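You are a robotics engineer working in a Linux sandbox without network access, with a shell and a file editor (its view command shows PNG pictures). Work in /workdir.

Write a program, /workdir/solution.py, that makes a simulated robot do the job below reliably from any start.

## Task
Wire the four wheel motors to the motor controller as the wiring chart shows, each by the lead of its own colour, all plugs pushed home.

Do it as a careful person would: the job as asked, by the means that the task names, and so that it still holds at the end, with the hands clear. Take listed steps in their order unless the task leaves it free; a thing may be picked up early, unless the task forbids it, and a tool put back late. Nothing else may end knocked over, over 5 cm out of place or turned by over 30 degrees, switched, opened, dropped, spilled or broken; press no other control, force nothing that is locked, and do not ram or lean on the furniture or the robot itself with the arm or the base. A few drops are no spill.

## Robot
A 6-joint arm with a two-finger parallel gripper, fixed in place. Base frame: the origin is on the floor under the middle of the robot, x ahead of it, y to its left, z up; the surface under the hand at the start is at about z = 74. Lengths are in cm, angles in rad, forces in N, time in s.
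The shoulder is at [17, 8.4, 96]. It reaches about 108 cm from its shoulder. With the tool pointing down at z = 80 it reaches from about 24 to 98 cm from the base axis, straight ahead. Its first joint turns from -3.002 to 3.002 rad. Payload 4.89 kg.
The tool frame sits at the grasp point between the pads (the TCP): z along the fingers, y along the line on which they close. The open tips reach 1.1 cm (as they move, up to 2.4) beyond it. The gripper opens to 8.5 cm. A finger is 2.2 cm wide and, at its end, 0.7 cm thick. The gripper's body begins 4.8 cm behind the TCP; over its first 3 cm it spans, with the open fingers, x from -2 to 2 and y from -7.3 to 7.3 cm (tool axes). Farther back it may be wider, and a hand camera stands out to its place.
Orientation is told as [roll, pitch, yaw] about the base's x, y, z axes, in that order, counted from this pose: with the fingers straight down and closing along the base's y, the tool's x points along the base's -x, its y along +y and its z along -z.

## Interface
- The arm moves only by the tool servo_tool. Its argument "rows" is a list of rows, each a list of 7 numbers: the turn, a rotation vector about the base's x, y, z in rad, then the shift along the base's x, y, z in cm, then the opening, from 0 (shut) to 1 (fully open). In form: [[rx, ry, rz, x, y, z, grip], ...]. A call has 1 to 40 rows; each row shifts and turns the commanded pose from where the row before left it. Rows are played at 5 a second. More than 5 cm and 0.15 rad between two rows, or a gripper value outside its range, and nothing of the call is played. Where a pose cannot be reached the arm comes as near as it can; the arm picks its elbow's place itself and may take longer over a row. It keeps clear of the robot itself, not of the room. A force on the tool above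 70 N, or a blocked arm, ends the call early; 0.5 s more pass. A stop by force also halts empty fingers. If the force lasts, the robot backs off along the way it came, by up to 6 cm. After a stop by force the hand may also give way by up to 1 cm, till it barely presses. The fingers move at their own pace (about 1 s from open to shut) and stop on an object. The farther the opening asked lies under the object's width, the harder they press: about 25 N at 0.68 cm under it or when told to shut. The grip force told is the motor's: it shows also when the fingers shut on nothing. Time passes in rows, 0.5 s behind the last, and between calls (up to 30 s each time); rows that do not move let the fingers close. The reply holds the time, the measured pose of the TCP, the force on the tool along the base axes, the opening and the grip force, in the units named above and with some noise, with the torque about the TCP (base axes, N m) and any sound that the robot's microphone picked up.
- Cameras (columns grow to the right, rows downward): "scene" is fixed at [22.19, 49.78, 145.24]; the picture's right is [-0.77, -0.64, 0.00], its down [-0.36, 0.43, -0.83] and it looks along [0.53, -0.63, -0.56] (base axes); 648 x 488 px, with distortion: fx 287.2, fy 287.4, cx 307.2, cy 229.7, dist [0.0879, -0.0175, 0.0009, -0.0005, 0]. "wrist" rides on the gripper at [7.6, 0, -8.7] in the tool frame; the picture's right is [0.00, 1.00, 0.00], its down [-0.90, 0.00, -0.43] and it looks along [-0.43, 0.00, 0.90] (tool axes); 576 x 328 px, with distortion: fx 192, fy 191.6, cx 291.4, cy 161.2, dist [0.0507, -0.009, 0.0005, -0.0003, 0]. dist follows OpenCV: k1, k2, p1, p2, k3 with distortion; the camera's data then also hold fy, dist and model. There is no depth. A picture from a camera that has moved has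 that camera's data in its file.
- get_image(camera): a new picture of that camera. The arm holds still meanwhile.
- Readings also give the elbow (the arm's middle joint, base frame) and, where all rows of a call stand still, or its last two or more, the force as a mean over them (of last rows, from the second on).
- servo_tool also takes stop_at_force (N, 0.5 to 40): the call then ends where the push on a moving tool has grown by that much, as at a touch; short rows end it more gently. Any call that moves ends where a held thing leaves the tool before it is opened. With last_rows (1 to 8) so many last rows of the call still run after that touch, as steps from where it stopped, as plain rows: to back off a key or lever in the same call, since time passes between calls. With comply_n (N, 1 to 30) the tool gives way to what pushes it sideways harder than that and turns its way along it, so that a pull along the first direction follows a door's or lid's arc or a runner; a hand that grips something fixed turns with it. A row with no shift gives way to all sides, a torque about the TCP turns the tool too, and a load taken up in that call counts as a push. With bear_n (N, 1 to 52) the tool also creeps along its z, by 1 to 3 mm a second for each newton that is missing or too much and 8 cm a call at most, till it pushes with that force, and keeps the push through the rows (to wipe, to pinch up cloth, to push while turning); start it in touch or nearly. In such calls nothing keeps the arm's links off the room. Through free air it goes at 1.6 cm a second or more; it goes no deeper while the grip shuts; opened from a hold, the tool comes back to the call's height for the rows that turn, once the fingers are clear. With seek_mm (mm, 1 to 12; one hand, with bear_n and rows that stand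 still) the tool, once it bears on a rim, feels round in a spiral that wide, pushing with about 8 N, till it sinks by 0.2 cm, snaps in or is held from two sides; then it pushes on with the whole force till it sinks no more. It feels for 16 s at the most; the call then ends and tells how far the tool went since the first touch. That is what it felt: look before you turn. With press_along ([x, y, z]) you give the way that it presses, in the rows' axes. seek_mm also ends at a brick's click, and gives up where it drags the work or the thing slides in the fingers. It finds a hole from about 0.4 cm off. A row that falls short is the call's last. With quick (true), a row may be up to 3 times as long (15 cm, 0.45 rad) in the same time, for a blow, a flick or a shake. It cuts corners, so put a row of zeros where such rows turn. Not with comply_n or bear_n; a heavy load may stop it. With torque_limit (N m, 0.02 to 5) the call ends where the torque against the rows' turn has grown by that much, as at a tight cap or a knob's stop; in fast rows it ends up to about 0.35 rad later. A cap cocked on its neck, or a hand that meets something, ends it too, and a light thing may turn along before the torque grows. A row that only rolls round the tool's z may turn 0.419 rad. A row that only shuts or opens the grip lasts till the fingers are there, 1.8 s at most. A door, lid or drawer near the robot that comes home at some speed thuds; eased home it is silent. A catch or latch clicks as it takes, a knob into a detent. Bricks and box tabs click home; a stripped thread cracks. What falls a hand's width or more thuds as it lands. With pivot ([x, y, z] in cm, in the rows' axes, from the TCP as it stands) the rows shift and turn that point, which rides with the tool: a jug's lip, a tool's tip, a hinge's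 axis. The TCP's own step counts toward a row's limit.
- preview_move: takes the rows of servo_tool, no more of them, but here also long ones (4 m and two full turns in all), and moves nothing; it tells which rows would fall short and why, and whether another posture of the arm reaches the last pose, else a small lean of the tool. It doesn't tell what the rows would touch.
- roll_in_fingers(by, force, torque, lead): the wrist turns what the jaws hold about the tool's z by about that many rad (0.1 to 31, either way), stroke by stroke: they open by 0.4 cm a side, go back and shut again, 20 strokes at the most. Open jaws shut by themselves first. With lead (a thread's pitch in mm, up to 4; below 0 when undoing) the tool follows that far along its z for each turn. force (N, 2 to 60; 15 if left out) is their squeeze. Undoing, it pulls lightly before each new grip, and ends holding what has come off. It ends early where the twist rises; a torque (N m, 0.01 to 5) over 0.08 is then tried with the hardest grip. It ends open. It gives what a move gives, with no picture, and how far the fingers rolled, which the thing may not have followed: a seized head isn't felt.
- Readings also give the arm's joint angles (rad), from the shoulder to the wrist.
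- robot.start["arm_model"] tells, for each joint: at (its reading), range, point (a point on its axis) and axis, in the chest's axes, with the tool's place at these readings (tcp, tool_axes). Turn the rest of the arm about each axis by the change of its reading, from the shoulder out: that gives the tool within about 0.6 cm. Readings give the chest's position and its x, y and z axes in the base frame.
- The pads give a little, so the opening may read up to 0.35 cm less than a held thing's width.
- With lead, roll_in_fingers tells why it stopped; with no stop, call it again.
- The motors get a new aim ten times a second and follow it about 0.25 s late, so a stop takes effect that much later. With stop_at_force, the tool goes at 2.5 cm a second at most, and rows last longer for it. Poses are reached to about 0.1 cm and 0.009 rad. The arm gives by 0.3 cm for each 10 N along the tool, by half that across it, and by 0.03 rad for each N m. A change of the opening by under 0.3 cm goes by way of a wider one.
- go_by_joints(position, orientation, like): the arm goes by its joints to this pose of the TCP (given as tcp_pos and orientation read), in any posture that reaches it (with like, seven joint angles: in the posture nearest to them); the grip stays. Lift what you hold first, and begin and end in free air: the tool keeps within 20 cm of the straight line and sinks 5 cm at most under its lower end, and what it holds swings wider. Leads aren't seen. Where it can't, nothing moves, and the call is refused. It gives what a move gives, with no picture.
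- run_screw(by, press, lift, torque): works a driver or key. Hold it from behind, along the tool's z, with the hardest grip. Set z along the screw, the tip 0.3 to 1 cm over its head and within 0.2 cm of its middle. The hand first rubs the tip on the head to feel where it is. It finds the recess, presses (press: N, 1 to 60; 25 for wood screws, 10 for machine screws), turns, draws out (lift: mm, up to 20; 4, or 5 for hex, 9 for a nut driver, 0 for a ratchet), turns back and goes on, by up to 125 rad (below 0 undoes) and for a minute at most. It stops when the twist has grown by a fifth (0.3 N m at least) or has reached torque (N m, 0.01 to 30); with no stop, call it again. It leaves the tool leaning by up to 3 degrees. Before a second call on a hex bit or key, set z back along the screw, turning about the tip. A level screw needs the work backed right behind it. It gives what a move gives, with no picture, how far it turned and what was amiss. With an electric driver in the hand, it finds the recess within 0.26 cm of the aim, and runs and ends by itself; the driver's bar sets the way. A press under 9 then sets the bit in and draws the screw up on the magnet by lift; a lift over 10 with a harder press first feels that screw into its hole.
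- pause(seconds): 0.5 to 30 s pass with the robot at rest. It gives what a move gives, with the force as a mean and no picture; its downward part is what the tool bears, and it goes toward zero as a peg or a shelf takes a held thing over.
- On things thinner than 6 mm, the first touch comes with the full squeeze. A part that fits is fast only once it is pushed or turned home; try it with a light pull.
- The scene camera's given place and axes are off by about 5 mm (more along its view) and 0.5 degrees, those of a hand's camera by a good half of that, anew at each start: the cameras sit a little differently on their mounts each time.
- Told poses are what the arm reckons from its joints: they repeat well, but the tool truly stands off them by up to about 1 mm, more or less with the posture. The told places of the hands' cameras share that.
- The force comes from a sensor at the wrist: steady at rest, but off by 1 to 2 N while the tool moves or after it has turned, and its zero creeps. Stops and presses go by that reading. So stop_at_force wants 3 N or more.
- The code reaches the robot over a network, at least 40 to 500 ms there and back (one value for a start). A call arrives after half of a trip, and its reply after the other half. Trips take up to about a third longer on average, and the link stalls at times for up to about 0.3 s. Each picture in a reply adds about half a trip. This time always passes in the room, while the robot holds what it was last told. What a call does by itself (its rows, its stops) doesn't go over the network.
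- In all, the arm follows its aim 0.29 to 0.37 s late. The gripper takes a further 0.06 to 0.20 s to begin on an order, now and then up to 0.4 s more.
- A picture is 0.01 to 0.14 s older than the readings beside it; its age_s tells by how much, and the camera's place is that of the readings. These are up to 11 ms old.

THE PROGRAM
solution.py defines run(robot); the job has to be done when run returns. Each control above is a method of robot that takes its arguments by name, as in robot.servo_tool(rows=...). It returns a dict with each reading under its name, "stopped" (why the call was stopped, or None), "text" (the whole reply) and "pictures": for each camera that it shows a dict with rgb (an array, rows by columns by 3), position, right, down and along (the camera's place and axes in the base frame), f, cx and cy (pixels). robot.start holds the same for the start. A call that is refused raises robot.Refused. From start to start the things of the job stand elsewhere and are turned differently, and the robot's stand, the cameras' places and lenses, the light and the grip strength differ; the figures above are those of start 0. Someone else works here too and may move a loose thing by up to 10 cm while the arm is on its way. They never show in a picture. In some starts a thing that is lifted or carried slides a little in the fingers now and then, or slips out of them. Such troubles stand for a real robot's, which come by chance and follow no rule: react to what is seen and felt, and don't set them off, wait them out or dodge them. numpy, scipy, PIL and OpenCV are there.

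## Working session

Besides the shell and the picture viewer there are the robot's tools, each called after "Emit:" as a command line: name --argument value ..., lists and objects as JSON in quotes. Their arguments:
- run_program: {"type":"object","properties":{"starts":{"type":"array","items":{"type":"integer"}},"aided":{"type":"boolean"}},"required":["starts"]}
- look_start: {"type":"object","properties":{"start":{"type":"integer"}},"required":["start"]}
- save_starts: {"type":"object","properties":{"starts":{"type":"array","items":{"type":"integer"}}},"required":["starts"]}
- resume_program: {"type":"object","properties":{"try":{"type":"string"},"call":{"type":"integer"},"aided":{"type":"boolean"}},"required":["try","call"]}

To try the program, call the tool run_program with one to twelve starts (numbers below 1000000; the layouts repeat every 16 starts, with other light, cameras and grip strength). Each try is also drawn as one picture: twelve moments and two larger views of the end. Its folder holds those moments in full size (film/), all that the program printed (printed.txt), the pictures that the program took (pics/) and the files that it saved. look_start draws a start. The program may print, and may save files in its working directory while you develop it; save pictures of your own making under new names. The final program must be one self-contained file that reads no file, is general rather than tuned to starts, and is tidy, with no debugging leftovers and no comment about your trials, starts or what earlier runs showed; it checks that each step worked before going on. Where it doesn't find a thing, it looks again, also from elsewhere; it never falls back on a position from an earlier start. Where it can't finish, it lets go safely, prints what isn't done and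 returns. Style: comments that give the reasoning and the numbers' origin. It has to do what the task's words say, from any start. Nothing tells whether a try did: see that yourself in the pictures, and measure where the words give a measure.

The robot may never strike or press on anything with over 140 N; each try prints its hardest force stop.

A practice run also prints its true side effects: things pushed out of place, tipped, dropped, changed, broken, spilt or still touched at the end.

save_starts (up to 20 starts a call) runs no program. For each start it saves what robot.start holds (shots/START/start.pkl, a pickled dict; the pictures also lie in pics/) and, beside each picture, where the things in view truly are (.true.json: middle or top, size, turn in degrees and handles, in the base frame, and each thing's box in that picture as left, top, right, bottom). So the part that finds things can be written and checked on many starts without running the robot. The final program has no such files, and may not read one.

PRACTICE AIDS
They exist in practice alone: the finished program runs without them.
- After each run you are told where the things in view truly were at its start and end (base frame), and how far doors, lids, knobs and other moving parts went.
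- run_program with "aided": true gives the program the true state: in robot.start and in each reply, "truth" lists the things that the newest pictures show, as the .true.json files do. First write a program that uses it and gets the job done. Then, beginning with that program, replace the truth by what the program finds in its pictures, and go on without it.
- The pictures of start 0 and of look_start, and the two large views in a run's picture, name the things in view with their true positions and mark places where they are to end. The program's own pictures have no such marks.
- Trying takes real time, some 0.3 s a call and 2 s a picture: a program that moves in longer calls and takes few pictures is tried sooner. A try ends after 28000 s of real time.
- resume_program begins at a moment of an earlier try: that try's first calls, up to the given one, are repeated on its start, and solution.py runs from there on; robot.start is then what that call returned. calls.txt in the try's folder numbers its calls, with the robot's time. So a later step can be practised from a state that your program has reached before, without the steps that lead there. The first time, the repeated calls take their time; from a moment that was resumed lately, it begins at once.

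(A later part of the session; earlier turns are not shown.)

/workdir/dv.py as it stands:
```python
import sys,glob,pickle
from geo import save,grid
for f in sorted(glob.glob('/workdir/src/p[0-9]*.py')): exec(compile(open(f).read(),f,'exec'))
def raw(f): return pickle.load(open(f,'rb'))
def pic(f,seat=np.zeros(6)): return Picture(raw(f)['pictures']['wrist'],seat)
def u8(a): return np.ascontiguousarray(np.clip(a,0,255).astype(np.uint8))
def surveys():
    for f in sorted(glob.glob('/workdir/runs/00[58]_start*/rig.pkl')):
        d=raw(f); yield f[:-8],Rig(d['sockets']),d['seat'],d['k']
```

```bash
cd /workdir && sed -n 1,420p src/p5_job.py
```

```text
# ---------------------------------------------------------------- choosing a grip

HOVER = 12.0                # finger tips this high over the bench pass over the whole rig
SWEEP = 1.8                 # and this high, over a plug on the bench
CARRY_HEIGHT = 9.0          # a carried plug passes over the plugged leads, at most 6.8 high
STANDOFF = 6.0              # from here on the way to a socket is straight and level
NOSE = BARREL_HALF + PIN_LENGTH
SEEN_HOME = 0.13            # a plug that is home may seem to stand out by up to 0.1
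LEAN = 0.15                 # keeps the knuckles off the controller and the pin in sight

# Camera places (depth, left) over the bench. They look into the gaps of the rig past the fingers,
# and they are staggered, so that they also tell how high a lead hangs.
USUAL_VIEWS = [(-25, -39), (-19, -13), (-19, 13), (-25, 39)]
FURTHER_VIEWS = [(-14, -50), (-12, -25), (-30, 0), (-12, 25), (-14, 50)]


def hand_body(place, axes, opening):
    """Points that outline the gripper, its camera and the wrist at this pose."""
    # Along the tool's z: half the width, and how far the outside stands beyond the pad's face.
    stations = [-24, -12, -10, -7.8, -6, -3, -1.9, -1.3, 0, 1.5, TIP_REACH]
    widths = [6.5, 6.5, 3.8, 3.8, 2, 2, 1.4, 1.4, 1.1, 1.1, FINGER_HALF_WIDTH]
    backs = [5.4, 5.4, 5.4, 5.4, 5.2, 3.7, 3.2, 1.45, 1.15, 1.15, FINGER_THICKNESS]
    z = np.union1d(stations, np.arange(-12, 2))[:, None, None]
    x = np.interp(z, stations, widths) * np.linspace(-1, 1, 3)[:, None]
    y = (np.interp(z, stations, backs) + opening / 2) * np.linspace(-1, 1, 11)
    gripper = np.stack(np.broadcast_arrays(x, y, z), -1).reshape(-1, 3)
    camera = np.mgrid[5.5:10.5:3j, -5.5:5.5:7j, -12:-7.3:2j].reshape(3, -1).T
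    return place + np.vstack([gripper, camera]) @ axes.T


class Grip:
    """A way to pinch something at `spot`, with the lowest corner of the tips `floor` over the bench."""

    def __init__(self, spot, heading, lean, opening, floor, cost=0.0, entry=np.zeros(3)):
        self.spot, self.opening, self.cost, self.entry = spot, opening, cost, entry
        self.axes = tool_axes(heading, lean)
        tips = at_height(spot, floor + FINGER_HALF_WIDTH * abs(np.sin(lean)))
        self.place = tips - TIP_REACH * self.axes[:, 2]

    def way_in(self):
        """Down beside the spot by `entry`, across (which pushes a hanging lead aside), and down."""
        hover, over = (self.place - distance * self.axes[:, 2] for distance in (HOVER, SWEEP))
        across = [over + self.entry, over] if self.entry.any() else [over]
        return [hover + self.entry, *across, self.place]

    def fits(self, rig):
        return all(rig.clearance(hand_body(place, self.axes, self.opening)) > 0.5
                   for place in self.way_in()[1:])


def cover(taken, spot, heading, half_length, opening, low, high):
    """The share of the fingers' ground at `spot` that has other leads so high above it."""
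    ground = plane_grid(at_height(spot, max(spot[2] - BENCH - BARREL_RADIUS, 0)), ahead(heading), leftward(heading),
                        half_length, opening / 2 + FINGER_THICKNESS + 0.1, 0.2)
    return taken(ground + np.arange(low, high, 0.25)[:, None, None, None] * UP).any(0).mean()


def entries(taken, spot, heading, opening):
    """Offsets at which the fingers may come down to `spot`, each with a cost for hanging leads."""
    def cost(entry):
        return 0.08 * np.linalg.norm(entry) + 20 * cover(taken, spot + entry, heading, 1.9, opening,
                                                         SWEEP + 0.4, CAP_HEIGHT + 1)

    straight = cost(np.zeros(3)), np.zeros(3)
    if straight[0] < 0.15:
        return [straight]
    sides = [length * ahead(heading + turn) for length in (2, 3.5) for turn in np.arange(8) * np.pi / 4]
    return [straight] + sorted(((cost(side), side) for side in sides), key=lambda pair: pair[0])[:3]


def cheapest(hand, grips):
    """The cheapest of these grips that the arm reaches; or None."""
    for grip in sorted(grips, key=lambda grip: grip.cost)[:25]:
        if hand.can_reach(*((place, grip.axes) for place in grip.way_in())):
            return grip
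    return None


def barrel_grips(rig, plug, taken):
    """Grips on the barrel that leave its front free; a cost over 1 means a lead is in the way."""
    # The pads end some 0.6 cm behind the barrel's face, so they never meet the socket's face.
    spot, grips = plug.along(-0.3), []
    tilt, floor = np.clip(np.arcsin(plug.axis[2]), -0.5, 0.4), max(spot[2] - BENCH - 0.85, 0.13)
    for opening in (3.2, 2.3):
        # The tips may stand on a cord that lies flat, but not on one that lies over the plug.
        crowding = (min(2 * cover(taken, spot, plug.heading, 1.9, opening, CORD_RADIUS, 1.1), 0.6)
                    + 20 * cover(taken, spot, plug.heading, 1.4, opening, 1.2, SWEEP + 0.4))
        grips += [Grip(spot, plug.heading, lean + tilt, opening, floor,
                       0.05 * (3.2 - opening) + crowding + hanging + dislike, entry)
                  for hanging, entry in entries(taken, spot, plug.heading, opening)
                  for lean, dislike in ((LEAN, 0), (0.03, 0.15), (0.33, 0.25))]
    return [grip for grip in grips if grip.fits(rig)]


def cord_grips(rig, cord, taken):
    """Grips on the cord; the nearer to the plug, the better the plug follows."""
    grips, opening = [], 1.7
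    for index, spot in enumerate(cord[1:-1], 1):
        line = heading_of(cord[index - 1] - cord[index + 1])
        crowding = 15 * cover(taken, spot, line, 1.4, opening, CORD_RADIUS, CAP_HEIGHT + 1)
        grips += [Grip(spot, heading, lean, opening, 0.08,
                       0.1 * index + crowding + dislike + 0.2 * abs(wrap(heading - rig.heading)))
                  for heading in (line, line + np.pi) for lean, dislike in ((0.03, 0), (0.25, 0.15))]
    return [grip for grip in grips if grip.fits(rig)]


def likely_course(plug, mate):
    """Points along a lead with its plugs there: a bow that leaves both straight backward."""
    share = np.linspace(0, 1, 30)[:, None]
    return ((1 - share) ** 3 * plug.centre + 3 * share * (1 - share) ** 2 * plug.along(-20)
            + 3 * share ** 2 * (1 - share) * mate.along(-20) + share ** 3 * mate.centre)


# ---------------------------------------------------------------- the job

class Job:
    """Takes one plug after another to its socket, looking over the bench anew before each."""

    def __init__(self, hand, rig, chart):
        self.hand, self.rig = hand, rig
        self.colours = {name: colour for colour, port in chart.items() for name in (colour, port)}
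        self.failures = dict.fromkeys(self.colours, 0)
        self.snapped = set()    # sockets whose plug was heard to snap in
        self.home_gaps = {}     # socket -> what `gap` read when its plug was surely home
        self.held = None        # the plug in the fingers, in the tool's frame

    def open_sockets(self, colour=None):
        return [name for name, own in self.colours.items()
                if name not in self.rig.plugged and colour in (None, own)]

    def seated(self, name):
        """Where this socket's plug is when it is home."""
        return Plug(self.colours[name], self.rig.sockets[name] - BARREL_HALF * self.rig.inward, self.rig.inward)

    # ---- looking

    def look_down(self, depth, left, height):
        """A picture of the bench with the camera there, or as near as the arm can get it."""
        axes = tool_axes(self.rig.heading, 0.1)
        depth = min(depth, -9.0)    # keeps the wrist in front of the chart
        for share in np.linspace(1, 0, 9):
            place = self.rig.point(-9 + share * (depth + 9), share * left, height) - axes @ CAMERA_IN_TOOL
            if self.hand.can_reach((place, axes)):
                break
        return self.hand.look_from(place, axes)

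    def overview(self):
        """The loose plugs by colour, and the pictures of the bench that they were found in."""
        self.hand.opening = FULL_OPENING
        pictures = []
        for views in (USUAL_VIEWS, FURTHER_VIEWS):
            order = -1 if self.rig.local(self.hand.place)[1] > 0 else 1
            pictures += [self.look_down(depth, left, 32) for depth, left in views[::order]]
            loose = {colour: loose_plugs(pictures, self.rig, colour)[:len(self.open_sockets(colour))]
                     for colour in PAINTS if self.open_sockets(colour)}
            if sum(map(len, loose.values())) == len(self.open_sockets()):
                break
        return loose, pictures

    def close_look(self, plug):
        """The plug as two near pictures show it (None if it is gone), and those pictures."""
        depth, left, _ = self.rig.local(plug.centre)
        pictures = [self.look_down(depth - 13, left - 6, 22.5), self.look_down(depth - 5, left + 6, 22.5)]
        for found in loose_plugs(pictures, self.rig, plug.colour):
            if np.linalg.norm(found.centre - plug.centre) < 1.5:
                found, _ = fit_plug(pictures, self.rig, found, (0.5, 0.5, 0.5, 0.3, 0.1))
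                # Unless it clearly rests on something, the bench tells its height better.
                if found.rise() < 0.2:
                    flat = Plug(found.colour, at_height(found.centre, BARREL_RADIUS), ahead(found.heading))
                    found, _ = fit_plug(pictures, self.rig, flat, (0.5, 0.5, 0, 0.3, 0))
                return found, pictures
        return None, pictures

    def gap(self, name):
        """How far the plug stands out of this socket, seen from above; None if it does not show."""
        home = self.seated(name)
        for side in (0, 5, -5):
            picture = self.look_down(-9, self.rig.local(home.centre)[1] + side, 22.5)
            plug, overlap = fit_plug([picture], self.rig, home, (0.5, 0.05, 0.03, 0.03, 0.02))
            if overlap > 0.5:
                return (home.centre - plug.centre) @ home.axis
        return None

    def choices(self, loose, pictures):
        """Each loose plug with its socket and a cost; the cheapest is to be taken first."""
        rig, found = self.rig, []
        for colour, plugs in loose.items():
            # Left plug to left socket, so that the lead is not twisted into a loop.
            names = sorted(self.open_sockets(colour), key=lambda name: rig.sockets[name] @ rig.left)
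            plugs.sort(key=lambda plug: plug.centre @ rig.left)
            if len(plugs) == 1:
                names.sort(key=lambda name: np.linalg.norm(rig.sockets[name] - plugs[0].centre))
            mates = [mate for mate in rig.plugged.values() if mate.colour == colour] or plugs[::-1]
            others = [other for group in loose.values() for other in group if other.colour != colour]
            for plug, mate, name in zip(plugs, mates, names):
                socket = rig.sockets[name]
                grips = barrel_grips(rig, plug, leads_at(pictures, plug, trace_cord(pictures, plug)))
                # A plug that the rig hems in is drawn out while few leads hang in the way yet;
                # one that has another lead on or beside it waits.
                cost = 30 * min([grip.cost for grip in grips] + [2 if grips else -2])
                # One that hangs on another lead is taken before that is stirred again.
                cost -= 10 * plug.rise()
                # Leads gather in front of the controller, so the work goes from there outward.
                cost += 1.5 * np.linalg.norm(socket - rig.origin) + 0.4 * np.linalg.norm(plug.centre - rig.origin)
                # The lead should not come to hang over a plug that is still loose.
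                course = likely_course(self.seated(name), mate)
                cost += 5 * sum(max(7 - np.linalg.norm((course - other.centre)[:, :2], axis=1).min(), 0)
                                for other in others if grips)
                # A lead follows well when its ends are drawn apart, but curls when they close in.
                if len(plugs) == 2 and grips:
                    cost += 2 * max(15 - (socket - mate.centre) @ unit(plug.centre - mate.centre), 0)
                found.append((cost + 30 * self.failures[name], plug, name))
        return sorted(found, key=lambda choice: choice[0])

    # ---- handling

    def pinch(self, grip, least, most):
        """Go down and shut; True if the fingers then hold something of a width in this range."""
        hand = self.hand
        hand.opening = grip.opening
        hover, *between, _ = grip.way_in()
        if hand.move(hover, grip.axes) and all(hand.move(place, step=1.5, rest=3, stop_at_force=6)
                                               for place in between):
            unloaded = hand.force()
            hand.move(grip.place, step=0.25, rest=2, stop_at_force=4)
            # A tip may have come down on a cord. The arm gives 0.03 cm a newton: take that back.
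            load = (hand.force() - unloaded) @ UP
            if load > 1.5:
                hand.move(hand.place + (0.05 + 0.03 * load) * UP)
            if np.linalg.norm(hand.place - grip.place) < 0.45 and least < hand.grip(0) < most:
                return True
        self.let_go()
        return False

    def let_go(self):
        """Open just enough to pass between plugged neighbours and draw back along the fingers."""
        hand = self.hand
        hand.grip(max(2.6, hand.reading["opening"] + 0.5))
        self.held = None
        rise = max(BENCH + HOVER + TIP_REACH - hand.place[2], 0)
        if not hand.move(hand.place - rise * hand.axes[:, 2], step=2.0, rest=1):
            hand.move(at_height(hand.place, HOVER + TIP_REACH), step=2.0)

    def way_out(self, plug):
        """The shift that takes a plug straight out from beside or under the rig."""
        depth = self.rig.local(plug.along([-NOSE, NOSE]))[:, 0].max()
        return -max(depth + 2.0, 0) * self.rig.inward

    def draw_clear(self, plug, cord, taken):
        """Draw a plug that cannot be gripped where it lies to a free spot, by its cord."""
        hand, rig = self.hand, self.rig
        grip = cheapest(hand, cord_grips(rig, cord, taken))
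        if grip is None or grip.cost > 3.5:
            return False
        anchors = [mate.along(-4) for mate in rig.plugged.values() if mate.colour == plug.colour]

        def cost(shift):
            moved = Plug(plug.colour, plug.centre + shift, plug.axis)
            depth = rig.local(moved.centre)[0]
            crowding = sum(weight * cover(taken, moved.centre, moved.heading, 3.0, 5.0, low, high)
                           for weight, low, high in ((4, CORD_RADIUS, 1.1), (12, 1.2, CAP_HEIGHT + 1)))
            # The fingers should not sweep through a hanging lead on their way either.
            crowding += 15 * sum(cover(taken, grip.spot + share * shift, moved.heading, 2.0, 2.5, 2.0, CAP_HEIGHT + 1)
                                 for share in (0.4, 0.7, 1))
            taut = sum(max(np.linalg.norm(grip.spot + shift - anchor)
                           - max(np.linalg.norm(grip.spot - anchor), 18), 0) for anchor in anchors)
            # A cord pulls well and pushes badly; the bench ends 26 cm in front of the rig.
            return (0.1 * np.linalg.norm(shift) + unit(shift) @ unit(plug.centre - grip.spot)
                    + crowding + 0.3 * taut + max(depth + 5.5, -21 - depth, 0))

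        shifts = [length * ahead(angle) for length in (5, 7, 9.5, 12) for angle in np.arange(12) * np.pi / 6]
        lifted = grip.place + 0.7 * UP
        shift = next((shift for shift in sorted(shifts, key=cost)[:12]
                      if hand.can_reach((lifted, grip.axes), (lifted + shift, grip.axes))), None)
        if shift is None or not self.pinch(grip, 0.04, 1.0):
            return False
        drawn = hand.move(lifted, step=0.5) and hand.tow(lifted + shift)
        hand.move(hand.place - 0.4 * UP, step=0.2, stop_at_force=4)
        self.let_go()
        return drawn

    def in_hand(self):
        """The held plug in the base frame."""
        place, axes = self.hand.measured()
        return Plug(self.held.colour, place + axes @ self.held.centre, axes @ self.held.axis)

    def hold(self, plug):
        """Note that the fingers hold this plug; the pads centre it and turn it their way."""
        place, axes = self.hand.measured()
        self.held = Plug(plug.colour, (plug.centre - place) @ axes * [1, 0, 1], plug.axis @ axes * [1, 0, 1])

    def holding(self):
        return abs(self.hand.reading["opening"] - 2 * BARREL_RADIUS) < 0.4

    def pose_for(self, tip):
        """The pose that holds the plug level, square to the rig, with the end of its pin there."""
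        axes = tool_axes(self.rig.heading, np.clip(np.arcsin(self.held.axis[2]), 0, 0.55))
        return tip - axes @ self.held.along(NOSE), axes

    def carry(self, name):
        """Lift the plug and bring it in front of its socket; a snagged lead stops the move."""
        hand, rig = self.hand, self.rig
        plug = self.in_hand()
        out = self.way_out(plug)
        wait = rig.sockets[name] - STANDOFF * rig.inward
        way = [(hand.place + out + (BENCH + CARRY_HEIGHT - plug.centre[2]) * UP, hand.axes),
               self.pose_for(at_height(wait, CARRY_HEIGHT)), self.pose_for(wait)]
        if out.any():
            way = [(hand.place + 0.8 * UP, hand.axes), (hand.place + out + 1.5 * UP, hand.axes)] + way
        return all(hand.tow(*pose) and self.holding() for pose in way)

    def check_hold(self, play):
        """See where the plug sits in the fingers now; False if it cannot be pushed in like this."""
        reckoned = self.in_hand()
        seen, overlap = fit_plug([self.hand.look()], self.rig, reckoned, play, held=True)
        # In the fingers' shade the picture may put the pin up to 0.45 cm off, so it counts only
        # beyond that; less is within what feeling for the hole makes good.
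        slid = np.linalg.norm(seen.along(NOSE) - reckoned.along(NOSE)) > 0.45
        if not self.holding() or overlap < (0.75 if slid else 0.4):
            return False
        if slid:
            self.hold(seen)
        free_front = -self.held.along(BARREL_HALF)[0] - FINGER_HALF_WIDTH
        return 0.1 < free_front < 1.9 and -0.15 < self.held.axis[2] < 0.6

    def insert(self, name):
        """Push the held plug into its socket; True once the pin is in far enough to carry it."""
        hand, inward = self.hand, self.rig.inward
        play = (0, 0, 0.15, 0, 0.03)
        for search in (3, 6, 8):
            if not self.check_hold(play):
                return False
            mouth, axes = self.pose_for(self.rig.sockets[name])
            if not hand.move(mouth - 0.8 * inward, axes, step=0.5, stop_at_force=5):
                return False
            snaps = hand.heard.count("snap")
            hand.move(mouth + 1.2 * inward, step=0.12, stop_at_force=4)
            touch = (hand.place - mouth) @ inward
            sunk = hand.press(inward, 15, search) if hand.heard.count("snap") == snaps else 0
            # Going on by more than the pin's length, the plug has keeled over in the fingers.
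            caught = "sank" in str(hand.reading["stopped"]) and 0.2 < sunk < 1.1
            if self.holding() and (caught or hand.heard.count("snap") > snaps):
                hand.move(hand.place + 0.8 * inward, step=0.08, stop_at_force=10)
                if hand.heard.count("snap") > snaps:
                    self.snapped.add(name)
                return True
            if not (self.holding() and hand.move(mouth - STANDOFF * inward, axes, step=0.5, rest=2)):
                return False
            # The pin met the face, which tells where the plug sits lengthwise; what the next
            # picture shows beyond that is a slide up or down.
            self.hold(self.in_hand().changed(np.array([-touch, 0, 0, 0, 0])))
            play = (0, 0, 0.3, 0, 0.06)
        return False

    def lay_down(self):
        """Put a held plug back on the bench, clear of the rig, and let go."""
        hand = self.hand
        if self.held and self.holding():
            hand.move(hand.place + 2 * self.way_out(self.in_hand()), step=0.5, stop_at_force=6)
            drop = self.in_hand().centre[2] - BENCH - BARREL_RADIUS - 0.1
            hand.move(hand.place - drop * UP, step=0.4, stop_at_force=4)
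        self.let_go()

    def press_home(self, name, gap):
        """Take a plug that stands out by `gap` anew and push; gives how far it went, or None."""
        hand = self.hand
        spot = self.seated(name).along(-gap - 0.5)
        if not self.pinch(Grip(spot, self.rig.heading, LEAN, 2.6, spot[2] - BENCH - 0.8), 1.1, 1.8):
            return None
        snaps = hand.heard.count("snap")
        went = hand.press(self.rig.inward, 20, 1)
        if hand.heard.count("snap") > snaps:
            self.snapped.add(name)
        self.let_go()
        return went

    def secure(self, name, limit):
        """Push the plug on until it stands out by less than `limit`; strike it off if it is gone."""
        for pushes in range(4):
            gap = self.gap(name)
            if gap is not None and gap < limit:
                self.home_gaps.setdefault(name, gap)
                return True
            self.home_gaps.pop(name, None)
            went = self.press_home(name, gap or 0.2) if pushes < 3 else None
            if went is None:
                break
            # A plug that has snapped in and goes no farther is home, whatever a cord hides of it.
            limit = np.inf if name in self.snapped and went < 0.1 else SEEN_HOME
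        if gap is None and pushes < 3:
            del self.rig.plugged[name]
            self.snapped.discard(name)
        return False

    def review(self):
        """Look at every plugged socket again; True if all were still home."""
        before = dict(self.home_gaps)
        for name in sorted(self.rig.plugged, key=lambda name: self.rig.sockets[name] @ self.rig.left):
            # From the same place as before, even 0.07 cm that a tug has drawn the plug out shows.
            self.secure(name, before.get(name, -np.inf) + 0.07)
        return self.home_gaps == before and before.keys() == self.rig.plugged.keys()

    def wire(self, plug, name, pictures):
        """One go at this plug; True if it got into its socket or to a better place."""
        hand, rig = self.hand, self.rig
        plug, near = self.close_look(plug)
        if plug is None:
            return False
        cord = trace_cord(near, plug)
        taken = leads_at(near + pictures, plug, cord)
        grip = cheapest(hand, barrel_grips(rig, plug, taken))
        # After failures the two ways of dealing with a crowded plug take turns.
        crowded = grip is None or (grip.cost > 1) != (self.failures[name] % 3 == 2)
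        if crowded and self.draw_clear(plug, cord, taken):
            return True
        if grip is None or not self.pinch(grip, 1.15, 1.7):
            return False
        # While the plug still lies on the bench, a picture tells where it sits lengthwise.
        self.hold(plug)
```

```bash
cd /workdir && sed -n 420,470p src/p5_job.py; cat src/dev.py; cat t11.py; cat build.sh; cat ed.py
```

```text
        self.hold(plug)
        if not (self.check_hold((0.5, 0, 0, 0, 0.02)) and self.carry(name) and self.insert(name)):
            self.lay_down()
            return False
        self.let_go()
        rig.plugged[name] = self.seated(name)
        # Without a snap the pin has jammed under a side load; a fresh grip is free of that.
        return self.secure(name, SEEN_HOME if name in self.snapped else -np.inf)

    def work(self):
        """Wire until a last look finds all eight plugs home."""
        searches = reviews = 0
        for _ in range(36):
            if not self.open_sockets():
                if self.review():
                    return
                reviews += 1
                if reviews == 5:
                    raise GiveUp("not all plugs stay home")
                continue
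            loose, pictures = self.overview()
            choices = self.choices(loose, pictures)
            searches = 0 if choices else searches + 1
            if searches == 2:
                raise GiveUp("a plug is nowhere to be seen on the bench")
            if choices:
                _, plug, name = choices[0]
                pops = self.hand.heard.count("pop")
                self.failures[name] += not self.wire(plug, name, pictures)
                if self.hand.heard.count("pop") > pops:     # the sound of a plug leaving its socket
                    self.review()
        raise GiveUp("too many goes failed")


def run(robot):
    hand, job = Hand(robot), None
    try:
        rig = survey(hand)
        job = Job(hand, rig, read_chart(hand, rig))
        job.work()
        print("All eight plugs are home.")
    except (GiveUp, robot.Refused) as reason:
        missing = [name for name in job.colours if name not in job.home_gaps] if job else "all"
        print(f"Not done: {reason}. Sockets without their plug: {missing}")
    if job:
        if hand.opening == 0:
            job.lay_down()
        hand.move(job.rig.point(-14, 0, 26), tool_axes(job.rig.heading, 0.1))


# ======== DEV ========
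import pickle,time
np.set_printoptions(precision=2,suppress=True,linewidth=200)
_run=run; _log=open('log.txt','w'); _S={'n':0,'rig':None,'t':0,'truth':None,'ev':[]}
def _p(*a): print('%.0f'%_S['t'],*a,file=_log,flush=True)
def _f(x):
    r=_S['rig']
    if isinstance(x,Plug) and r: return f"{x.colour[0]}{r.local(x.centre)}@{np.degrees(wrap(x.heading-r.heading)):.0f}/{np.degrees(np.arcsin(x.axis[2])):.0f}"
    if isinstance(x,Grip): return f"grip{r.local(x.spot)[:2]} lean{-x.axes[2,0]:.2f} op{x.opening} c{x.cost:.2f} e{np.linalg.norm(x.entry):.1f}"
    if isinstance(x,(Picture,Job,Hand,Rig)) or callable(x): return ''
    if isinstance(x,(list,tuple)): return '('+' '.join(filter(None,map(_f,x[:8])))+')' if not (x and isinstance(x[0],(Picture,Grip))) else ''
    if isinstance(x,np.ndarray): return str(x) if x.size<7 else f'arr{len(x)}'
    if isinstance(x,float): return '%.2f'%x
    return str(x)
def _w(o,n):
    f=o[n] if isinstance(o,dict) else getattr(o,n)
    def g(*a,**k):
        r=f(*a,**k)
        if n=='survey': _S['rig']=r; pickle.dump(dict(sockets=r.sockets,seat=a[0].seat,k=_S['n']),open('rig.pkl','wb'))
        _p(f"#{_S['n']}",n,_f(a),'->',_f(r))
        if r is False or n in('press_home','draw_clear'): _S['ev'].append(f"{n}{'' if r is False else '+'}@{_S['n']}")
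        return r
    if isinstance(o,dict): o[n]=g
    else: setattr(o,n,g)
for _n in ('survey','read_chart','cheapest'): _w(globals(),_n)
_ch=Job.check_hold
def _ch2(s,*a):
    g=s.in_hand(); r=_ch(s,*a); q=s.in_hand(); T=[t for t in _S['truth'] or [] if t['name']==g.colour+' plug']
    pickle.dump(dict(g=(g.colour,g.centre,g.axis),pose=s.hand.measured()),open(f"H{_S['n']-1:03d}.pkl",'wb'))
    F=np.array([g.axis,g.side,g.top]); o=''
    if T: t=min(T,key=lambda t:np.linalg.norm(t['centre']-g.centre)); o=f"true {F@(t['centre']-g.centre)} tilt {t['tilt']}"
    _p('   hold: fit',F@(q.centre-g.centre),'tilt %.0f>%.0f'%(np.degrees(g.axis[2]),np.degrees(q.axis[2])),'held',s.held.centre,o); return r
Job.check_hold=_ch2
for _n in ('choices','close_look','gap','pinch','draw_clear','carry','check_hold','review','insert','lay_down','press_home','secure','wire'): _w(Job,_n)
def run(robot):
    class Rb:
        def __getattr__(s,k): return getattr(robot,k)
        def servo_tool(s,**k):
            r=robot.servo_tool(**k); _S['t']=r['time']
            x=[l for l in r['text'].split('\n') if 'reach' in l or 'heard' in l or 'went since' in l]
            if r.get('heard') and 'snap' not in str(r['heard']): _S['ev'].append(f"{r['heard']}@{_S['n']}")
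            if r['stopped'] or x: _p('      st',_S['rig'].local(np.array(r['tcp_pos'])) if _S['rig'] else '',{a:b for a,b in k.items() if a not in('rows','press_along')},(r['stopped'] or '').split(';')[0].replace('the force on the tool changed by as much as was asked','force')[11:70].replace('it sank and bears again, or is held from two sides','sank'),[l[-110:].replace('the tool went since the first touch','went') for l in x],'op',r['opening'],r.get('mean force',''))
            return r
        def get_image(s,camera):
            r=robot.get_image(camera=camera); _S['truth']=r.get('truth'); pickle.dump(r,open(f"L{_S['n']:03d}.pkl",'wb')); _S['n']+=1; return r
    t=time.process_time(); _run(Rb()); import resource; print('cpu %.0f mem %d'%(time.process_time()-t,resource.getrusage(0).ru_maxrss/1024),'pics',_S['n'],' '.join(_S['ev']))
from dv import *
np.set_printoptions(precision=2,suppress=True,linewidth=200)
d='runs/011_start45'; R=raw(d+'/rig.pkl'); rig=Rig(R['sockets']); job=Job(None,rig,{'red': 2, 'yellow': 0, 'green': 1, 'blue': 3})
rig.plugged={n:job.seated(n) for n in job.colours if n!='blue'}
print([(rig.local(np.array(t['centre'])),t['yaw'],t['tilt']) for t in raw(d+'/L101.pkl')['truth'] if t['name']=='blue plug'])
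for ns in (range(76,80),range(76,85),range(99,103),(75,101)):
    P=[pic(f'{d}/L{i:03d}.pkl',R['seat']) for i in ns]
    for p in loose_plugs(P,rig,'blue'):
        print(rig.local(p.centre),np.degrees([p.heading-rig.heading,np.arcsin(p.axis[2])]),sorted(round(float(g.cost),1) for g in barrel_grips(rig,p,leads_at(P,p,trace_cord(P,p))))[:3])
cd /workdir; cat src/p[0-9]*.py > solution.py; [ "$1" = final ] || cat src/dev.py >> solution.py; python3 -m py_compile solution.py; date
name=None
def edit(f):
    global s,name
    if name: open(name,'w').write(s)
    name=f and f'/workdir/src/{f}.py'
    if f: s=open(name).read()
def rep(a,b,new):
    global s
    i=s.index(a); j=s.index(b,i); s=s[:i]+new+s[j:]
def sub(a,b):
    global s
    assert a in s,a
    s=s.replace(a,b)
```

```bash
cd /workdir && cat src/p2_rig.py src/p3_chart.py; ls runs
```

```text
# ---------------------------------------------------------------- the rig

class Rig:
    """The row of sockets: motors under their colour, ports under 0 to 3 from the left."""

    def __init__(self, sockets):
        self.sockets = sockets
        self.plugged = {}       # socket -> the plug that sits in it
        points = np.array(list(sockets.values()))
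        middle = points.mean(0)
        normal = np.linalg.svd((points - middle)[:, :2])[2][1]
        self.heading = heading_of(normal * np.sign(normal @ middle[:2]))
        self.inward, self.left = ahead(self.heading), leftward(self.heading)
        ports = [place for name, place in sockets.items() if name not in PAINTS]
        self.origin = at_height(np.mean(ports, 0) if ports else middle, 0)

    def local(self, points):
        """Depth behind the sockets' faces, way to the left and height over the bench."""
        return (points - self.origin) @ np.array([self.inward, self.left, UP]).T

    def point(self, depth, left, height):
        return self.origin + depth * self.inward + left * self.left + height * UP

    def clearance(self, points):
        """The least distance of the points from the rig, the chart and the plugs in their sockets."""
        # Boxes as (depth from, depth to, middle to the left, half width, top), by triangulation.
        boxes = [(0, 13, 0, 10, 9.1), (3, 13, 0, 8, 10.6),      # controller and its fins
                 (10, 30, 0, 22, 42), (17, 40, 0, 200, 200)]    # chart and wall
        for name, place in self.sockets.items():
            depth, left, height = self.local(place)
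            if name in PAINTS:                                  # cap, bracket, foot and wheel
                boxes += [(depth, depth + 5, left, CAP_RADIUS, height + CAP_RADIUS),
                          (depth + 3.8, depth + 9, left, 2.7, 8.7), (depth + 3.3, depth + 8, left, 5.1, 0.7),
                          (depth + 9, depth + 17, left, 5.9, 12)]
            if name in self.plugged:
                boxes.append((depth - 4, depth, left, BARREL_RADIUS, height + BARREL_RADIUS))
        near, far, left, half, top = np.array(boxes).T
        local = self.local(points)[:, None]
        beyond = np.maximum(np.c_[near, left - half, 0 * top] - local, local - np.c_[far, left + half, top])
        return np.linalg.norm(np.maximum(beyond, 0), axis=2).min()


def cap_candidates(picture, colour):
    """Places of round patches of this paint that have a cap's size if at a cap's height."""
    mask = (picture.tint[colour] > 0.55).astype(np.uint8)
    mask = cv2.morphologyEx(mask, cv2.MORPH_CLOSE, np.ones((5, 5), np.uint8))   # fills the socket
    room = cv2.GaussianBlur(cv2.distanceTransform(mask, cv2.DIST_L2, 5), (0, 0), 1.0)
    circle = np.array([ahead(angle)[:2] for angle in np.linspace(0, 2 * np.pi, 36)])
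    found = []
    for row, column in np.argwhere((room == ndimage.maximum_filter(room, 15)) & (room > 3)):
        around = ndimage.map_coordinates(mask, ([row, column] + 2.3 * room[row, column] * circle).T, order=0)
        if around.mean() < 0.2 and picture.rays([column, row])[2] < -0.25:
            place = picture.hit([column, row], UP * (BENCH + CAP_HEIGHT))
            radius = room[row, column] * ((place - picture.place) @ picture.axes[2]) / picture.focal[0]
            if 0.7 < radius / CAP_RADIUS < 1.35:
                found.append(place)
    return found


def find_caps(hand):
    """Rough places of the four motor caps, from pictures taken along an arc round the base."""
    aim = heading_of(hand.place)
    bearings = list(aim + 0.25 * np.arange(-5, 6))
    seen = {colour: [] for colour in PAINTS}
    caps = {colour: [] for colour in PAINTS}
    while bearings:
        bearing = min(bearings, key=lambda bearing: abs(bearing - aim))
        bearings.remove(bearing)
        # As near to the base and as high as the hand starts, it is in free air.
        pose = at_height(50 * ahead(bearing), 31), tool_axes(bearing, 0.45)
        if not hand.can_reach(pose):
            continue
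        picture = hand.look_from(*pose)
        for colour in PAINTS:
            # Only a patch that truly is at a cap's height stays put from one view to another.
            fresh = cap_candidates(picture, colour)
            caps[colour] += [(new + old) / 2 for new in fresh for old in seen[colour]
                             if np.linalg.norm(new - old) < 1.8]
            seen[colour] += fresh
        rows = [np.array(row) for row in itertools.product(*(places[-6:] for places in caps.values()))]
        crooked = [np.linalg.svd(row - row.mean(0))[1][1] for row in rows]
        if rows and min(crooked) < 2.5:
            return dict(zip(PAINTS, rows[int(np.argmin(crooked))]))
        hints = [heading_of(np.median(places, 0)) for places in seen.values() if places]
        aim = np.mean(hints) if hints else aim
    raise GiveUp("the four motors were not found")


def socket_match(picture, rig, name, near, half_width, half_height):
    """How well each point of the rig's face round `near` looks like an empty socket."""
    pitch, half = 0.04, 1.24
    radius = np.linalg.norm(plane_grid(0, np.eye(3)[0], np.eye(3)[1], half, half, pitch), axis=2)
    if name in PAINTS:      # a hole with a metal rim, 0.8 cm across, in the paint
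        layer, pattern = picture.chroma(name), radius > 0.4
    else:                   # a white ring, 0.65 to 2.05 cm across, on black
        layer, pattern = picture.white, (radius > 0.32) & (radius < 1.02)
    blur = 0.8 * np.linalg.norm(near - picture.place) / picture.focal[0] / pitch
    pattern = cv2.GaussianBlur(pattern.astype(np.float32), (0, 0), blur)
    grid = plane_grid(near, -rig.left, -UP, half_width + half, half_height + half, pitch)
    # A trace of ripple keeps blank areas from matching by rounding errors.
    face = picture.sample(layer, grid) + 2 * (np.indices(grid.shape[:2]).sum(0) % 2)
    match = cv2.matchTemplate(face.astype(np.float32), pattern, cv2.TM_CCOEFF_NORMED)
    rim = len(pattern) // 2
    return match, grid[rim:-rim, rim:-rim]


def find_socket(picture, rig, name, reach):
    """Where on the rig's face the empty socket shows, within `reach` of its place; or None."""
    match, grid = socket_match(picture, rig, name, rig.sockets[name], reach, reach)
    row, column = np.unravel_index(match.argmax(), match.shape)
    if match.max() < 0.78 or not (1 < row < len(match) - 2 and 1 < column < len(match) - 2):
        return None
    weight = np.maximum(match - (match.max() - 0.03), 0)
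    return np.tensordot(weight, grid, 2) / weight.sum()


def find_ports(picture, rig):
    """Four evenly spaced rings on the rig's face, from left to right; or None."""
    match, grid = socket_match(picture, rig, 0, rig.point(0, 0, PORT_HEIGHT), 20, 2.5)
    peaks = np.argwhere((match == ndimage.maximum_filter(match, 41)) & (match > 0.65))
    peaks = sorted(map(tuple, peaks), key=lambda peak: -match[peak])[:7]
    for four in itertools.combinations(peaks, 4):
        rings = np.array([grid[peak] for peak in sorted(four, key=lambda peak: peak[1])])
        if np.abs(np.diff(rings, axis=0) + PORT_PITCH * rig.left).max() < 0.6:
            return dict(enumerate(rings))
    return None


def adjust(hand, rig, sightings):
    """Fit the sockets' places and the camera's seat to all sightings (bundle adjustment)."""
    names = list(rig.sockets)
    before = np.array([rig.sockets[name] for name in names])
    heights = BENCH + np.array([CAP_HEIGHT if name in PAINTS else PORT_HEIGHT for name in names])

    def misfit(guess):
        seat, places = guess[:6], guess[6:].reshape(-1, 3)
        # The seat is said to be off by some 0.3 cm and 0.3 degrees; a sighting is good to 0.3 px.
        terms = [seat[:3] / 0.3, seat[3:] / 0.006, (places - before).ravel() / 3,
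                 (places[:, 2] - heights) / 0.3]
        for picture, pixels in sightings:
            picture.reseat(seat)
            shown = picture.project(places[[names.index(name) for name in pixels]])
            terms.append((shown - np.array(list(pixels.values()))).ravel() / 0.3)
        return np.concatenate(terms)

    best = least_squares(misfit, np.r_[hand.seat, before.ravel()], loss="soft_l1", f_scale=2,
                         x_scale="jac", max_nfev=40).x
    hand.seat = best[:6]
    for picture, _ in sightings:
        picture.reseat(hand.seat)
    return Rig(dict(zip(names, best[6:].reshape(-1, 3))))


def survey(hand):
    """Measure all sockets and the camera's seat; gives the rig."""
    rig = Rig(find_caps(hand))
    # The middle of a cap's patch lies about 1 cm behind its face.
    rig = Rig({colour: place - rig.inward for colour, place in rig.sockets.items()})
    for turn, distance in ((0, 24), (0.3, 22), (-0.3, 22), (0, 32)):
        front = hand.look_from(*viewing_pose(rig.point(0, 0, PORT_HEIGHT), rig.heading + turn,
                                             0.6, distance, 0.7))
        ports = find_ports(front, rig)
        if ports:
            break
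    else:
        raise GiveUp("the controller's ports were not found")
    rig = Rig({**rig.sockets, **ports})
    sightings = []

    def sight(picture):
        places = {name: find_socket(picture, rig, name, 1.8) for name, place in rig.sockets.items()
                  if np.linalg.norm(place - picture.place) < 32}
        pixels = {name: picture.project(place) for name, place in places.items() if place is not None}
        if pixels:
            sightings.append((picture, pixels))

    def scarce():
        return [name for name in rig.sockets if sum(name in pixels for _, pixels in sightings) < 3]

    # A shift of the camera on its mount shows only between views that are turned well apart,
    # so the pairs of motors and the controller are each seen from both sides, steep and flat.
    sight(front)
    motors = sorted((rig.sockets[colour] for colour in PAINTS), key=lambda place: place @ rig.left)
    right, left = np.mean(motors[:2], 0), np.mean(motors[2:], 0)
    middle = rig.point(0, 0, PORT_HEIGHT)
    for target, turn, dip, lean in ((left, -0.5, 0.6, 0.7), (left, 0, 0.95, 0.2), (left, 0.5, 0.6, 0.7),
                                    (middle, -0.7, 0.75, 0.5), (middle, 0, 0.95, 0.15),
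                                    (middle, 0.7, 0.75, 0.5),
                                    (right, -0.5, 0.6, 0.7), (right, 0, 0.95, 0.2), (right, 0.5, 0.6, 0.7)):
        sight(hand.look_from(*viewing_pose(target, rig.heading + turn, dip, 21, lean)))
    rig = adjust(hand, rig, sightings)
    for turn in (0, 0.35, -0.35):
        for name in scarce():
            sight(hand.look_from(*viewing_pose(rig.sockets[name], rig.heading + turn, 0.6, 19, 0.65)))
            rig = adjust(hand, rig, sightings)
    if scarce():
        raise GiveUp(f"these sockets could not be measured: {scarce()}")
    return rig


# ---------------------------------------------------------------- the chart

def glyph(ink):
    """A digit's shape, freed of its place, size and slant by its moments, as a unit vector."""
    ink = np.clip(ink - 0.3 * ink.max(), 0, 0.45 * ink.max()) + 1e-9
    pixels = np.indices(ink.shape).reshape(2, -1)
    middle = np.average(pixels, 1, ink.ravel())
    stretch = np.linalg.cholesky(np.cov(pixels, aweights=ink.ravel()) + np.eye(2))
    square = np.mgrid[-2.3:2.3:24j, -2.3:2.3:24j]
    shape = ndimage.map_coordinates(ink, middle[:, None, None] + np.tensordot(stretch, square, 1), order=1)
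    shape = ndimage.gaussian_filter(shape, 1.0)
    return unit(shape.ravel() - shape.mean())


def port_labels(picture, rig):
    """The white digits printed over the four rings."""
    patches = [picture.sample(picture.white, plane_grid(rig.sockets[port] + 2.35 * UP, -rig.left, -UP,
                                                        1.3, 1.25, 0.04)) for port in range(4)]
    return np.array([glyph(patch - np.percentile(patch, 30)) for patch in patches])


def chart_digit(picture, rig, colour):
    """The last sign of the chart's line '--- PORT n' whose stroke has this colour; or None."""
    grid = plane_grid(rig.point(12, 0, 24), -rig.left, -UP, 34, 16, 0.07)
    sheet = picture.sample(picture.value, grid)
    strokes, _ = ndimage.label(picture.sample(picture.tint[colour], grid) > 0.45)
    for rows, columns in ndimage.find_objects(strokes):
        length = columns.stop - columns.start
        # The words are a quarter as high as the stroke is long and end within twice its length.
        middle, half = (rows.start + rows.stop) // 2, length // 4
        if length < max(50, 5 * (rows.stop - rows.start)) or middle < half:
            continue
        line = sheet[middle - half:middle + half + 1, columns.stop:columns.stop + 2 * length]
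        paper = np.minimum(line[0], line[-1])
        ink = np.maximum(paper - line, 0)
        words = ndimage.find_objects(ndimage.label(ink.max(0) > max(15, 0.45 * ink.max(initial=0)))[0])
        if len(words) > 1:
            last = words[-1][0]
            return glyph(ink[:, max(last.start - 3, 0):last.stop + 3])
    return None


def read_chart(hand, rig):
    """The port of each colour: the one whose label looks like the digit in that colour's line."""
    likeness = {colour: [] for colour in PAINTS}
    for turn, left, distance in ((0, -14, 29), (0.15, -9, 33), (-0.15, -18, 28), (0, 0, 34)):
        labels = port_labels(hand.look_from(*viewing_pose(
            rig.point(0, 0, PORT_HEIGHT), rig.heading + turn, 0.65, 22, 0.7)), rig)
        picture = hand.look_from(*viewing_pose(rig.point(12, left, 22), rig.heading, 0.35, distance, 1.05))
        for colour in PAINTS:
            digit = chart_digit(picture, rig, colour)
            if digit is not None:
                likeness[colour].append(labels @ digit)
        if all(likeness.values()):
            table = np.array([np.max(rows, 0) for rows in likeness.values()])
            ports = table.argmax(1)
            if len(set(ports)) == 4 and table.max(1).min() > 0.75:
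                return dict(zip(PAINTS, map(int, ports)))
    raise GiveUp("the wiring chart could not be read")

002_start0
003_start0
005_start0
005_start1
005_start2
005_start8
006_start1
007_start12
008_start1
008_start10
008_start11
008_start12
008_start14
008_start2
008_start3
008_start6
008_start9
009_start0
009_start1
009_start12
010_start18
010_start19
010_start20
010_start21
010_start22
010_start23
010_start24
010_start25
010_start26
010_start27
010_start29
010_start30
011_start34
011_start36
011_start37
011_start39
011_start40
011_start41
011_start42
011_start45
011_start47
```

```bash
cd /workdir && cat m2.py dv.py lg.sh ch.sh; ls runs/011_start45 | head -150 | tr '\n' ' '; sh lg.sh 011_start45 60 85 | cut -c1-260
```

```text
import sys
from geo import *
d=sys.argv[1]; ns=[int(x) for x in sys.argv[2].split(',')]
x0,y0,x1,y1=map(int,sys.argv[3].split(',')) if len(sys.argv)>3 else (0,0,576,328); k=float(sys.argv[4]) if len(sys.argv)>4 else 1; n=int(sys.argv[5]) if len(sys.argv)>5 else 3
ims=[]
for i in ns:
    f=f'runs/{d}/L{i:03d}.pkl'
    im=cv2.resize(np.ascontiguousarray(load(f).rgb[::-1,::-1][y0:y1,x0:x1]),None,fx=k,fy=k,interpolation=cv2.INTER_CUBIC)
    cv2.putText(im,str(i),(3,im.shape[0]-6),0,.5,(255,0,255),1); ims.append(im)
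save('a',grid(ims,n))
import sys,glob,pickle
from geo import save,grid
for f in sorted(glob.glob('/workdir/src/p[0-9]*.py')): exec(compile(open(f).read(),f,'exec'))
def raw(f): return pickle.load(open(f,'rb'))
def pic(f,seat=np.zeros(6)): return Picture(raw(f)['pictures']['wrist'],seat)
def u8(a): return np.ascontiguousarray(np.clip(a,0,255).astype(np.uint8))
def surveys():
    for f in sorted(glob.glob('/workdir/runs/00[58]_start*/rig.pkl')):
        d=raw(f); yield f[:-8],Rig(d['sockets']),d['seat'],d['k']
# lg.sh run from to
awk -v a=$2 -v b=$3 '{if(match($0,/ #[0-9]+ /)){n=substr($0,RSTART+2,RLENGTH-3)+0}; if(n>=a&&n<=b)print}' runs/$1/log.txt | grep -v "check_hold.*True\|secure.*True\|wire.*True" | sed -e "s/{'bear_n'://; s/'seek_mm'://; s/row [0-9]*: //; s/'stop_at_force': /F/; s/force \[\]//; s/  */ /g" | cut -c1-${4:-170}
grep choices runs/$1/log.txt | sed -e 's/({.*}) ->//; s/  */ /g; s/ 0.75\]/]/g; s/\.[0-9]*//g; s/choices//; s/\/0//g' | cut -c1-${2:-170}
H028.pkl H029.pkl H037.pkl H038.pkl H046.pkl H047.pkl H055.pkl H056.pkl H064.pkl H065.pkl H073.pkl H074.pkl H087.pkl H088.pkl L000.pkl L001.pkl L002.pkl L003.pkl L004.pkl L005.pkl L006.pkl L007.pkl L008.pkl L009.pkl L010.pkl L011.pkl L012.pkl L013.pkl L014.pkl L015.pkl L016.pkl L017.pkl L018.pkl L019.pkl L020.pkl L021.pkl L022.pkl L023.pkl L024.pkl L025.pkl L026.pkl L027.pkl L028.pkl L029.pkl L030.pkl L031.pkl L032.pkl L033.pkl L034.pkl L035.pkl L036.pkl L037.pkl L038.pkl L039.pkl L040.pkl L041.pkl L042.pkl L043.pkl L044.pkl L045.pkl L046.pkl L047.pkl L048.pkl L049.pkl L050.pkl L051.pkl L052.pkl L053.pkl L054.pkl L055.pkl L056.pkl L057.pkl L058.pkl L059.pkl L060.pkl L061.pkl L062.pkl L063.pkl L064.pkl L065.pkl L066.pkl L067.pkl L068.pkl L069.pkl L070.pkl L071.pkl L072.pkl L073.pkl L074.pkl L075.pkl L076.pkl L077.pkl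 L078.pkl L079.pkl L080.pkl L081.pkl L082.pkl L083.pkl L084.pkl L085.pkl L086.pkl L087.pkl L088.pkl L089.pkl L090.pkl L091.pkl L092.pkl L093.pkl L094.pkl L095.pkl L096.pkl L097.pkl L098.pkl L099.pkl L100.pkl L101.pkl L102.pkl L103.pkl L104.pkl L105.pkl L106.pkl L107.pkl calls.txt film film.png log.txt pics printed.txt rig.pkl solution.py 357 #62 choices ({'red': [<<run_path>.Plug object at 0x7fce0226db50>], 'yellow': [<<run_path>.Plug object at 0x7fcdec4e1050>], 'green': [<<run_path>.Plug object at 0x7fcd
366 #64 close_look (y[-8.31 30.04 0.75]@34/0) -> (y[-8.24 30.08 0.75]@32/0)
366 #64 cheapest () -> grip[-8.49 29.92] lean0.15 op3.2 c0.00 e0.0
378 #64 pinch (grip[-8.49 29.92] lean0.15 op3.2 c0.00 e0.0 1.15 1.70) -> True
378 hold: fit [0. 0. 0.] tilt 0>0 held [-0.39 0. 2.1 ] true [ 0.07 -0.07 0.05] tilt 91
389 #65 carry (yellow) -> True
389 hold: fit [0. 0. 0.] tilt 0>0 held [-0.39 0. 2.1 ] true [ 0.1 -0.11 0.04] tilt 91
395 st [-2.94 18.02 8.04] {F4} op 1.49 
404 st [-2.06 18.03 8.22] 15, 3} sank ['went: [0.49, -0.49, 0.16]', 'heard: snap'] op 1.49 [-4.93, 5.51, -0.45]
406 st [-2.06 18.03 8.22] {F10} op 1.49 
406 #66 insert (yellow) -> True
411 #67 gap (yellow) -> -0.01
422 #71 choices ({'red': [<<run_path>.Plug object at 0x7fcdee86d8d0>], 'green': [<<run_path>.Plug object at 0x7fcdec4e21d0>], 'blue': [<<run_path>.Plug object at 0x7fcdec
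428 #73 close_look (g[ -9.09 -24.42 0.75]@-51/0) -> (g[ -9.06 -24.44 0.75]@-52/0)
428 #73 cheapest () -> grip[ -9.25 -24.2 ] lean0.15 op3.2 c0.00 e0.0
440 #73 pinch (grip[ -9.25 -24.2 ] lean0.15 op3.2 c0.00 e0.0 1.15 1.70) -> True
440 hold: fit [0. 0. 0.] tilt -0>-0 held [-0.29 -0. 1.98] true [ 0.1 -0.08 0.05] tilt 90
449 #74 carry (green) -> True
449 hold: fit [0. 0. 0.] tilt 0>0 held [-0.29 -0. 1.98] true [-0.03 -0.1 0.04] tilt 91
455 st [ -2.92 -17.95 7.89] {F4} op 1.49 
458 st [ -1.93 -17.99 8. ] 15, 3} sank ['went: [0.52, -0.53, 0.09]', 'heard: snap'] op 1.49 [-4.34, 4.98, -0.31]
460 st [ -1.91 -17.99 8.01] {F10} op 1.49 
460 #75 insert (green) -> True
465 #76 gap (green) -> -0.08
491 #85 choices ({'red': [<<run_path>.Plug object at 0x7fcdec4e2d50>], 'blue': []}) -> ((64.04 r[-14.63 38.99 0.75]@64/0 red))
```

```bash
cd /workdir && python3 m2.py 011_start45 68,71,72,74,75,101 0,0,576,328 1.1 2; sh ch.sh 011_start45; python3 t11.py
```

```text
53 #20  ((-36 y[ 0 25]@-1 0) (17 b[-11 -1]@2 3) (38 r[-15 14]@-3 2) (59 g[ -3 -18]@-9 1) (61 b[-10 -30]@2 blue) (69 r[-13 42]@-4 red) (75 g[ -6 -37]@-7 green) (97 y[ 0 44
93 #26  ((17 b[-11 -1]@2 3) (37 r[-15 14]@-4 2) (59 y[-6 26]@-2 0) (60 g[ -3 -18]@-8 1) (60 b[-10 -30]@3 blue) (75 g[ -6 -37]@-9 green) (80 r[-13 42]@-4 red) (95 y[ 0 44]
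155 #35  ((17 r[-15 14]@-4 2) (27 g[ -3 -18]@-7 1) (58 y[-6 26]@-4 0) (61 b[-10 -30]@3 blue) (75 g[ -6 -37]@-7 green) (80 r[-13 42]@-4 red) (95 y[ 0 44]@-5 yellow))
224 #44  ((28 g[ -3 -18]@-7 1) (43 y[-6 26]@-1 0) (61 b[-10 -30]@3 blue) (75 g[ -6 -37]@-7 green) (87 y[ 0 44]@-5 yellow) (113 r[-14 38]@64 red))
295 #53  ((43 y[-6 26]@-1 0) (59 g[ -9 -24]@-52 green) (78 b[-10 -19]@53 blue) (87 y[ 0 44]@-5 yellow) (113 r[-14 38]@64 red))
357 #62  ((40 y[-8 30]@34 yellow) (59 g[ -9 -24]@-51 green) (77 b[-10 -19]@53 blue) (95 r[-14 38]@64 red))
422 #71  ((59 g[ -9 -24]@-51 green) (64 r[-14 38]@64 red) (77 b[-10 -19]@54 blue))
491 #85  ((64 r[-14 38]@64 red))
574 #99  ()
603 #108  ()
[(array([ -5.15, -16.01,   4.7 ]), -59.0, 61), (array([-1.46, -6.83,  5.6 ]), -134.0, 88)]
[ -5.06 -16.12   4.46] [ 63.54 -19.66] []
[ -5.19 -16.02   4.67] [ 60.49 -23.52] []
[ -5.06 -16.12   4.49] [ 63.26 -21.13] []
[ -5.11 -15.92   4.51] [ 56.25 -25.25] []
```

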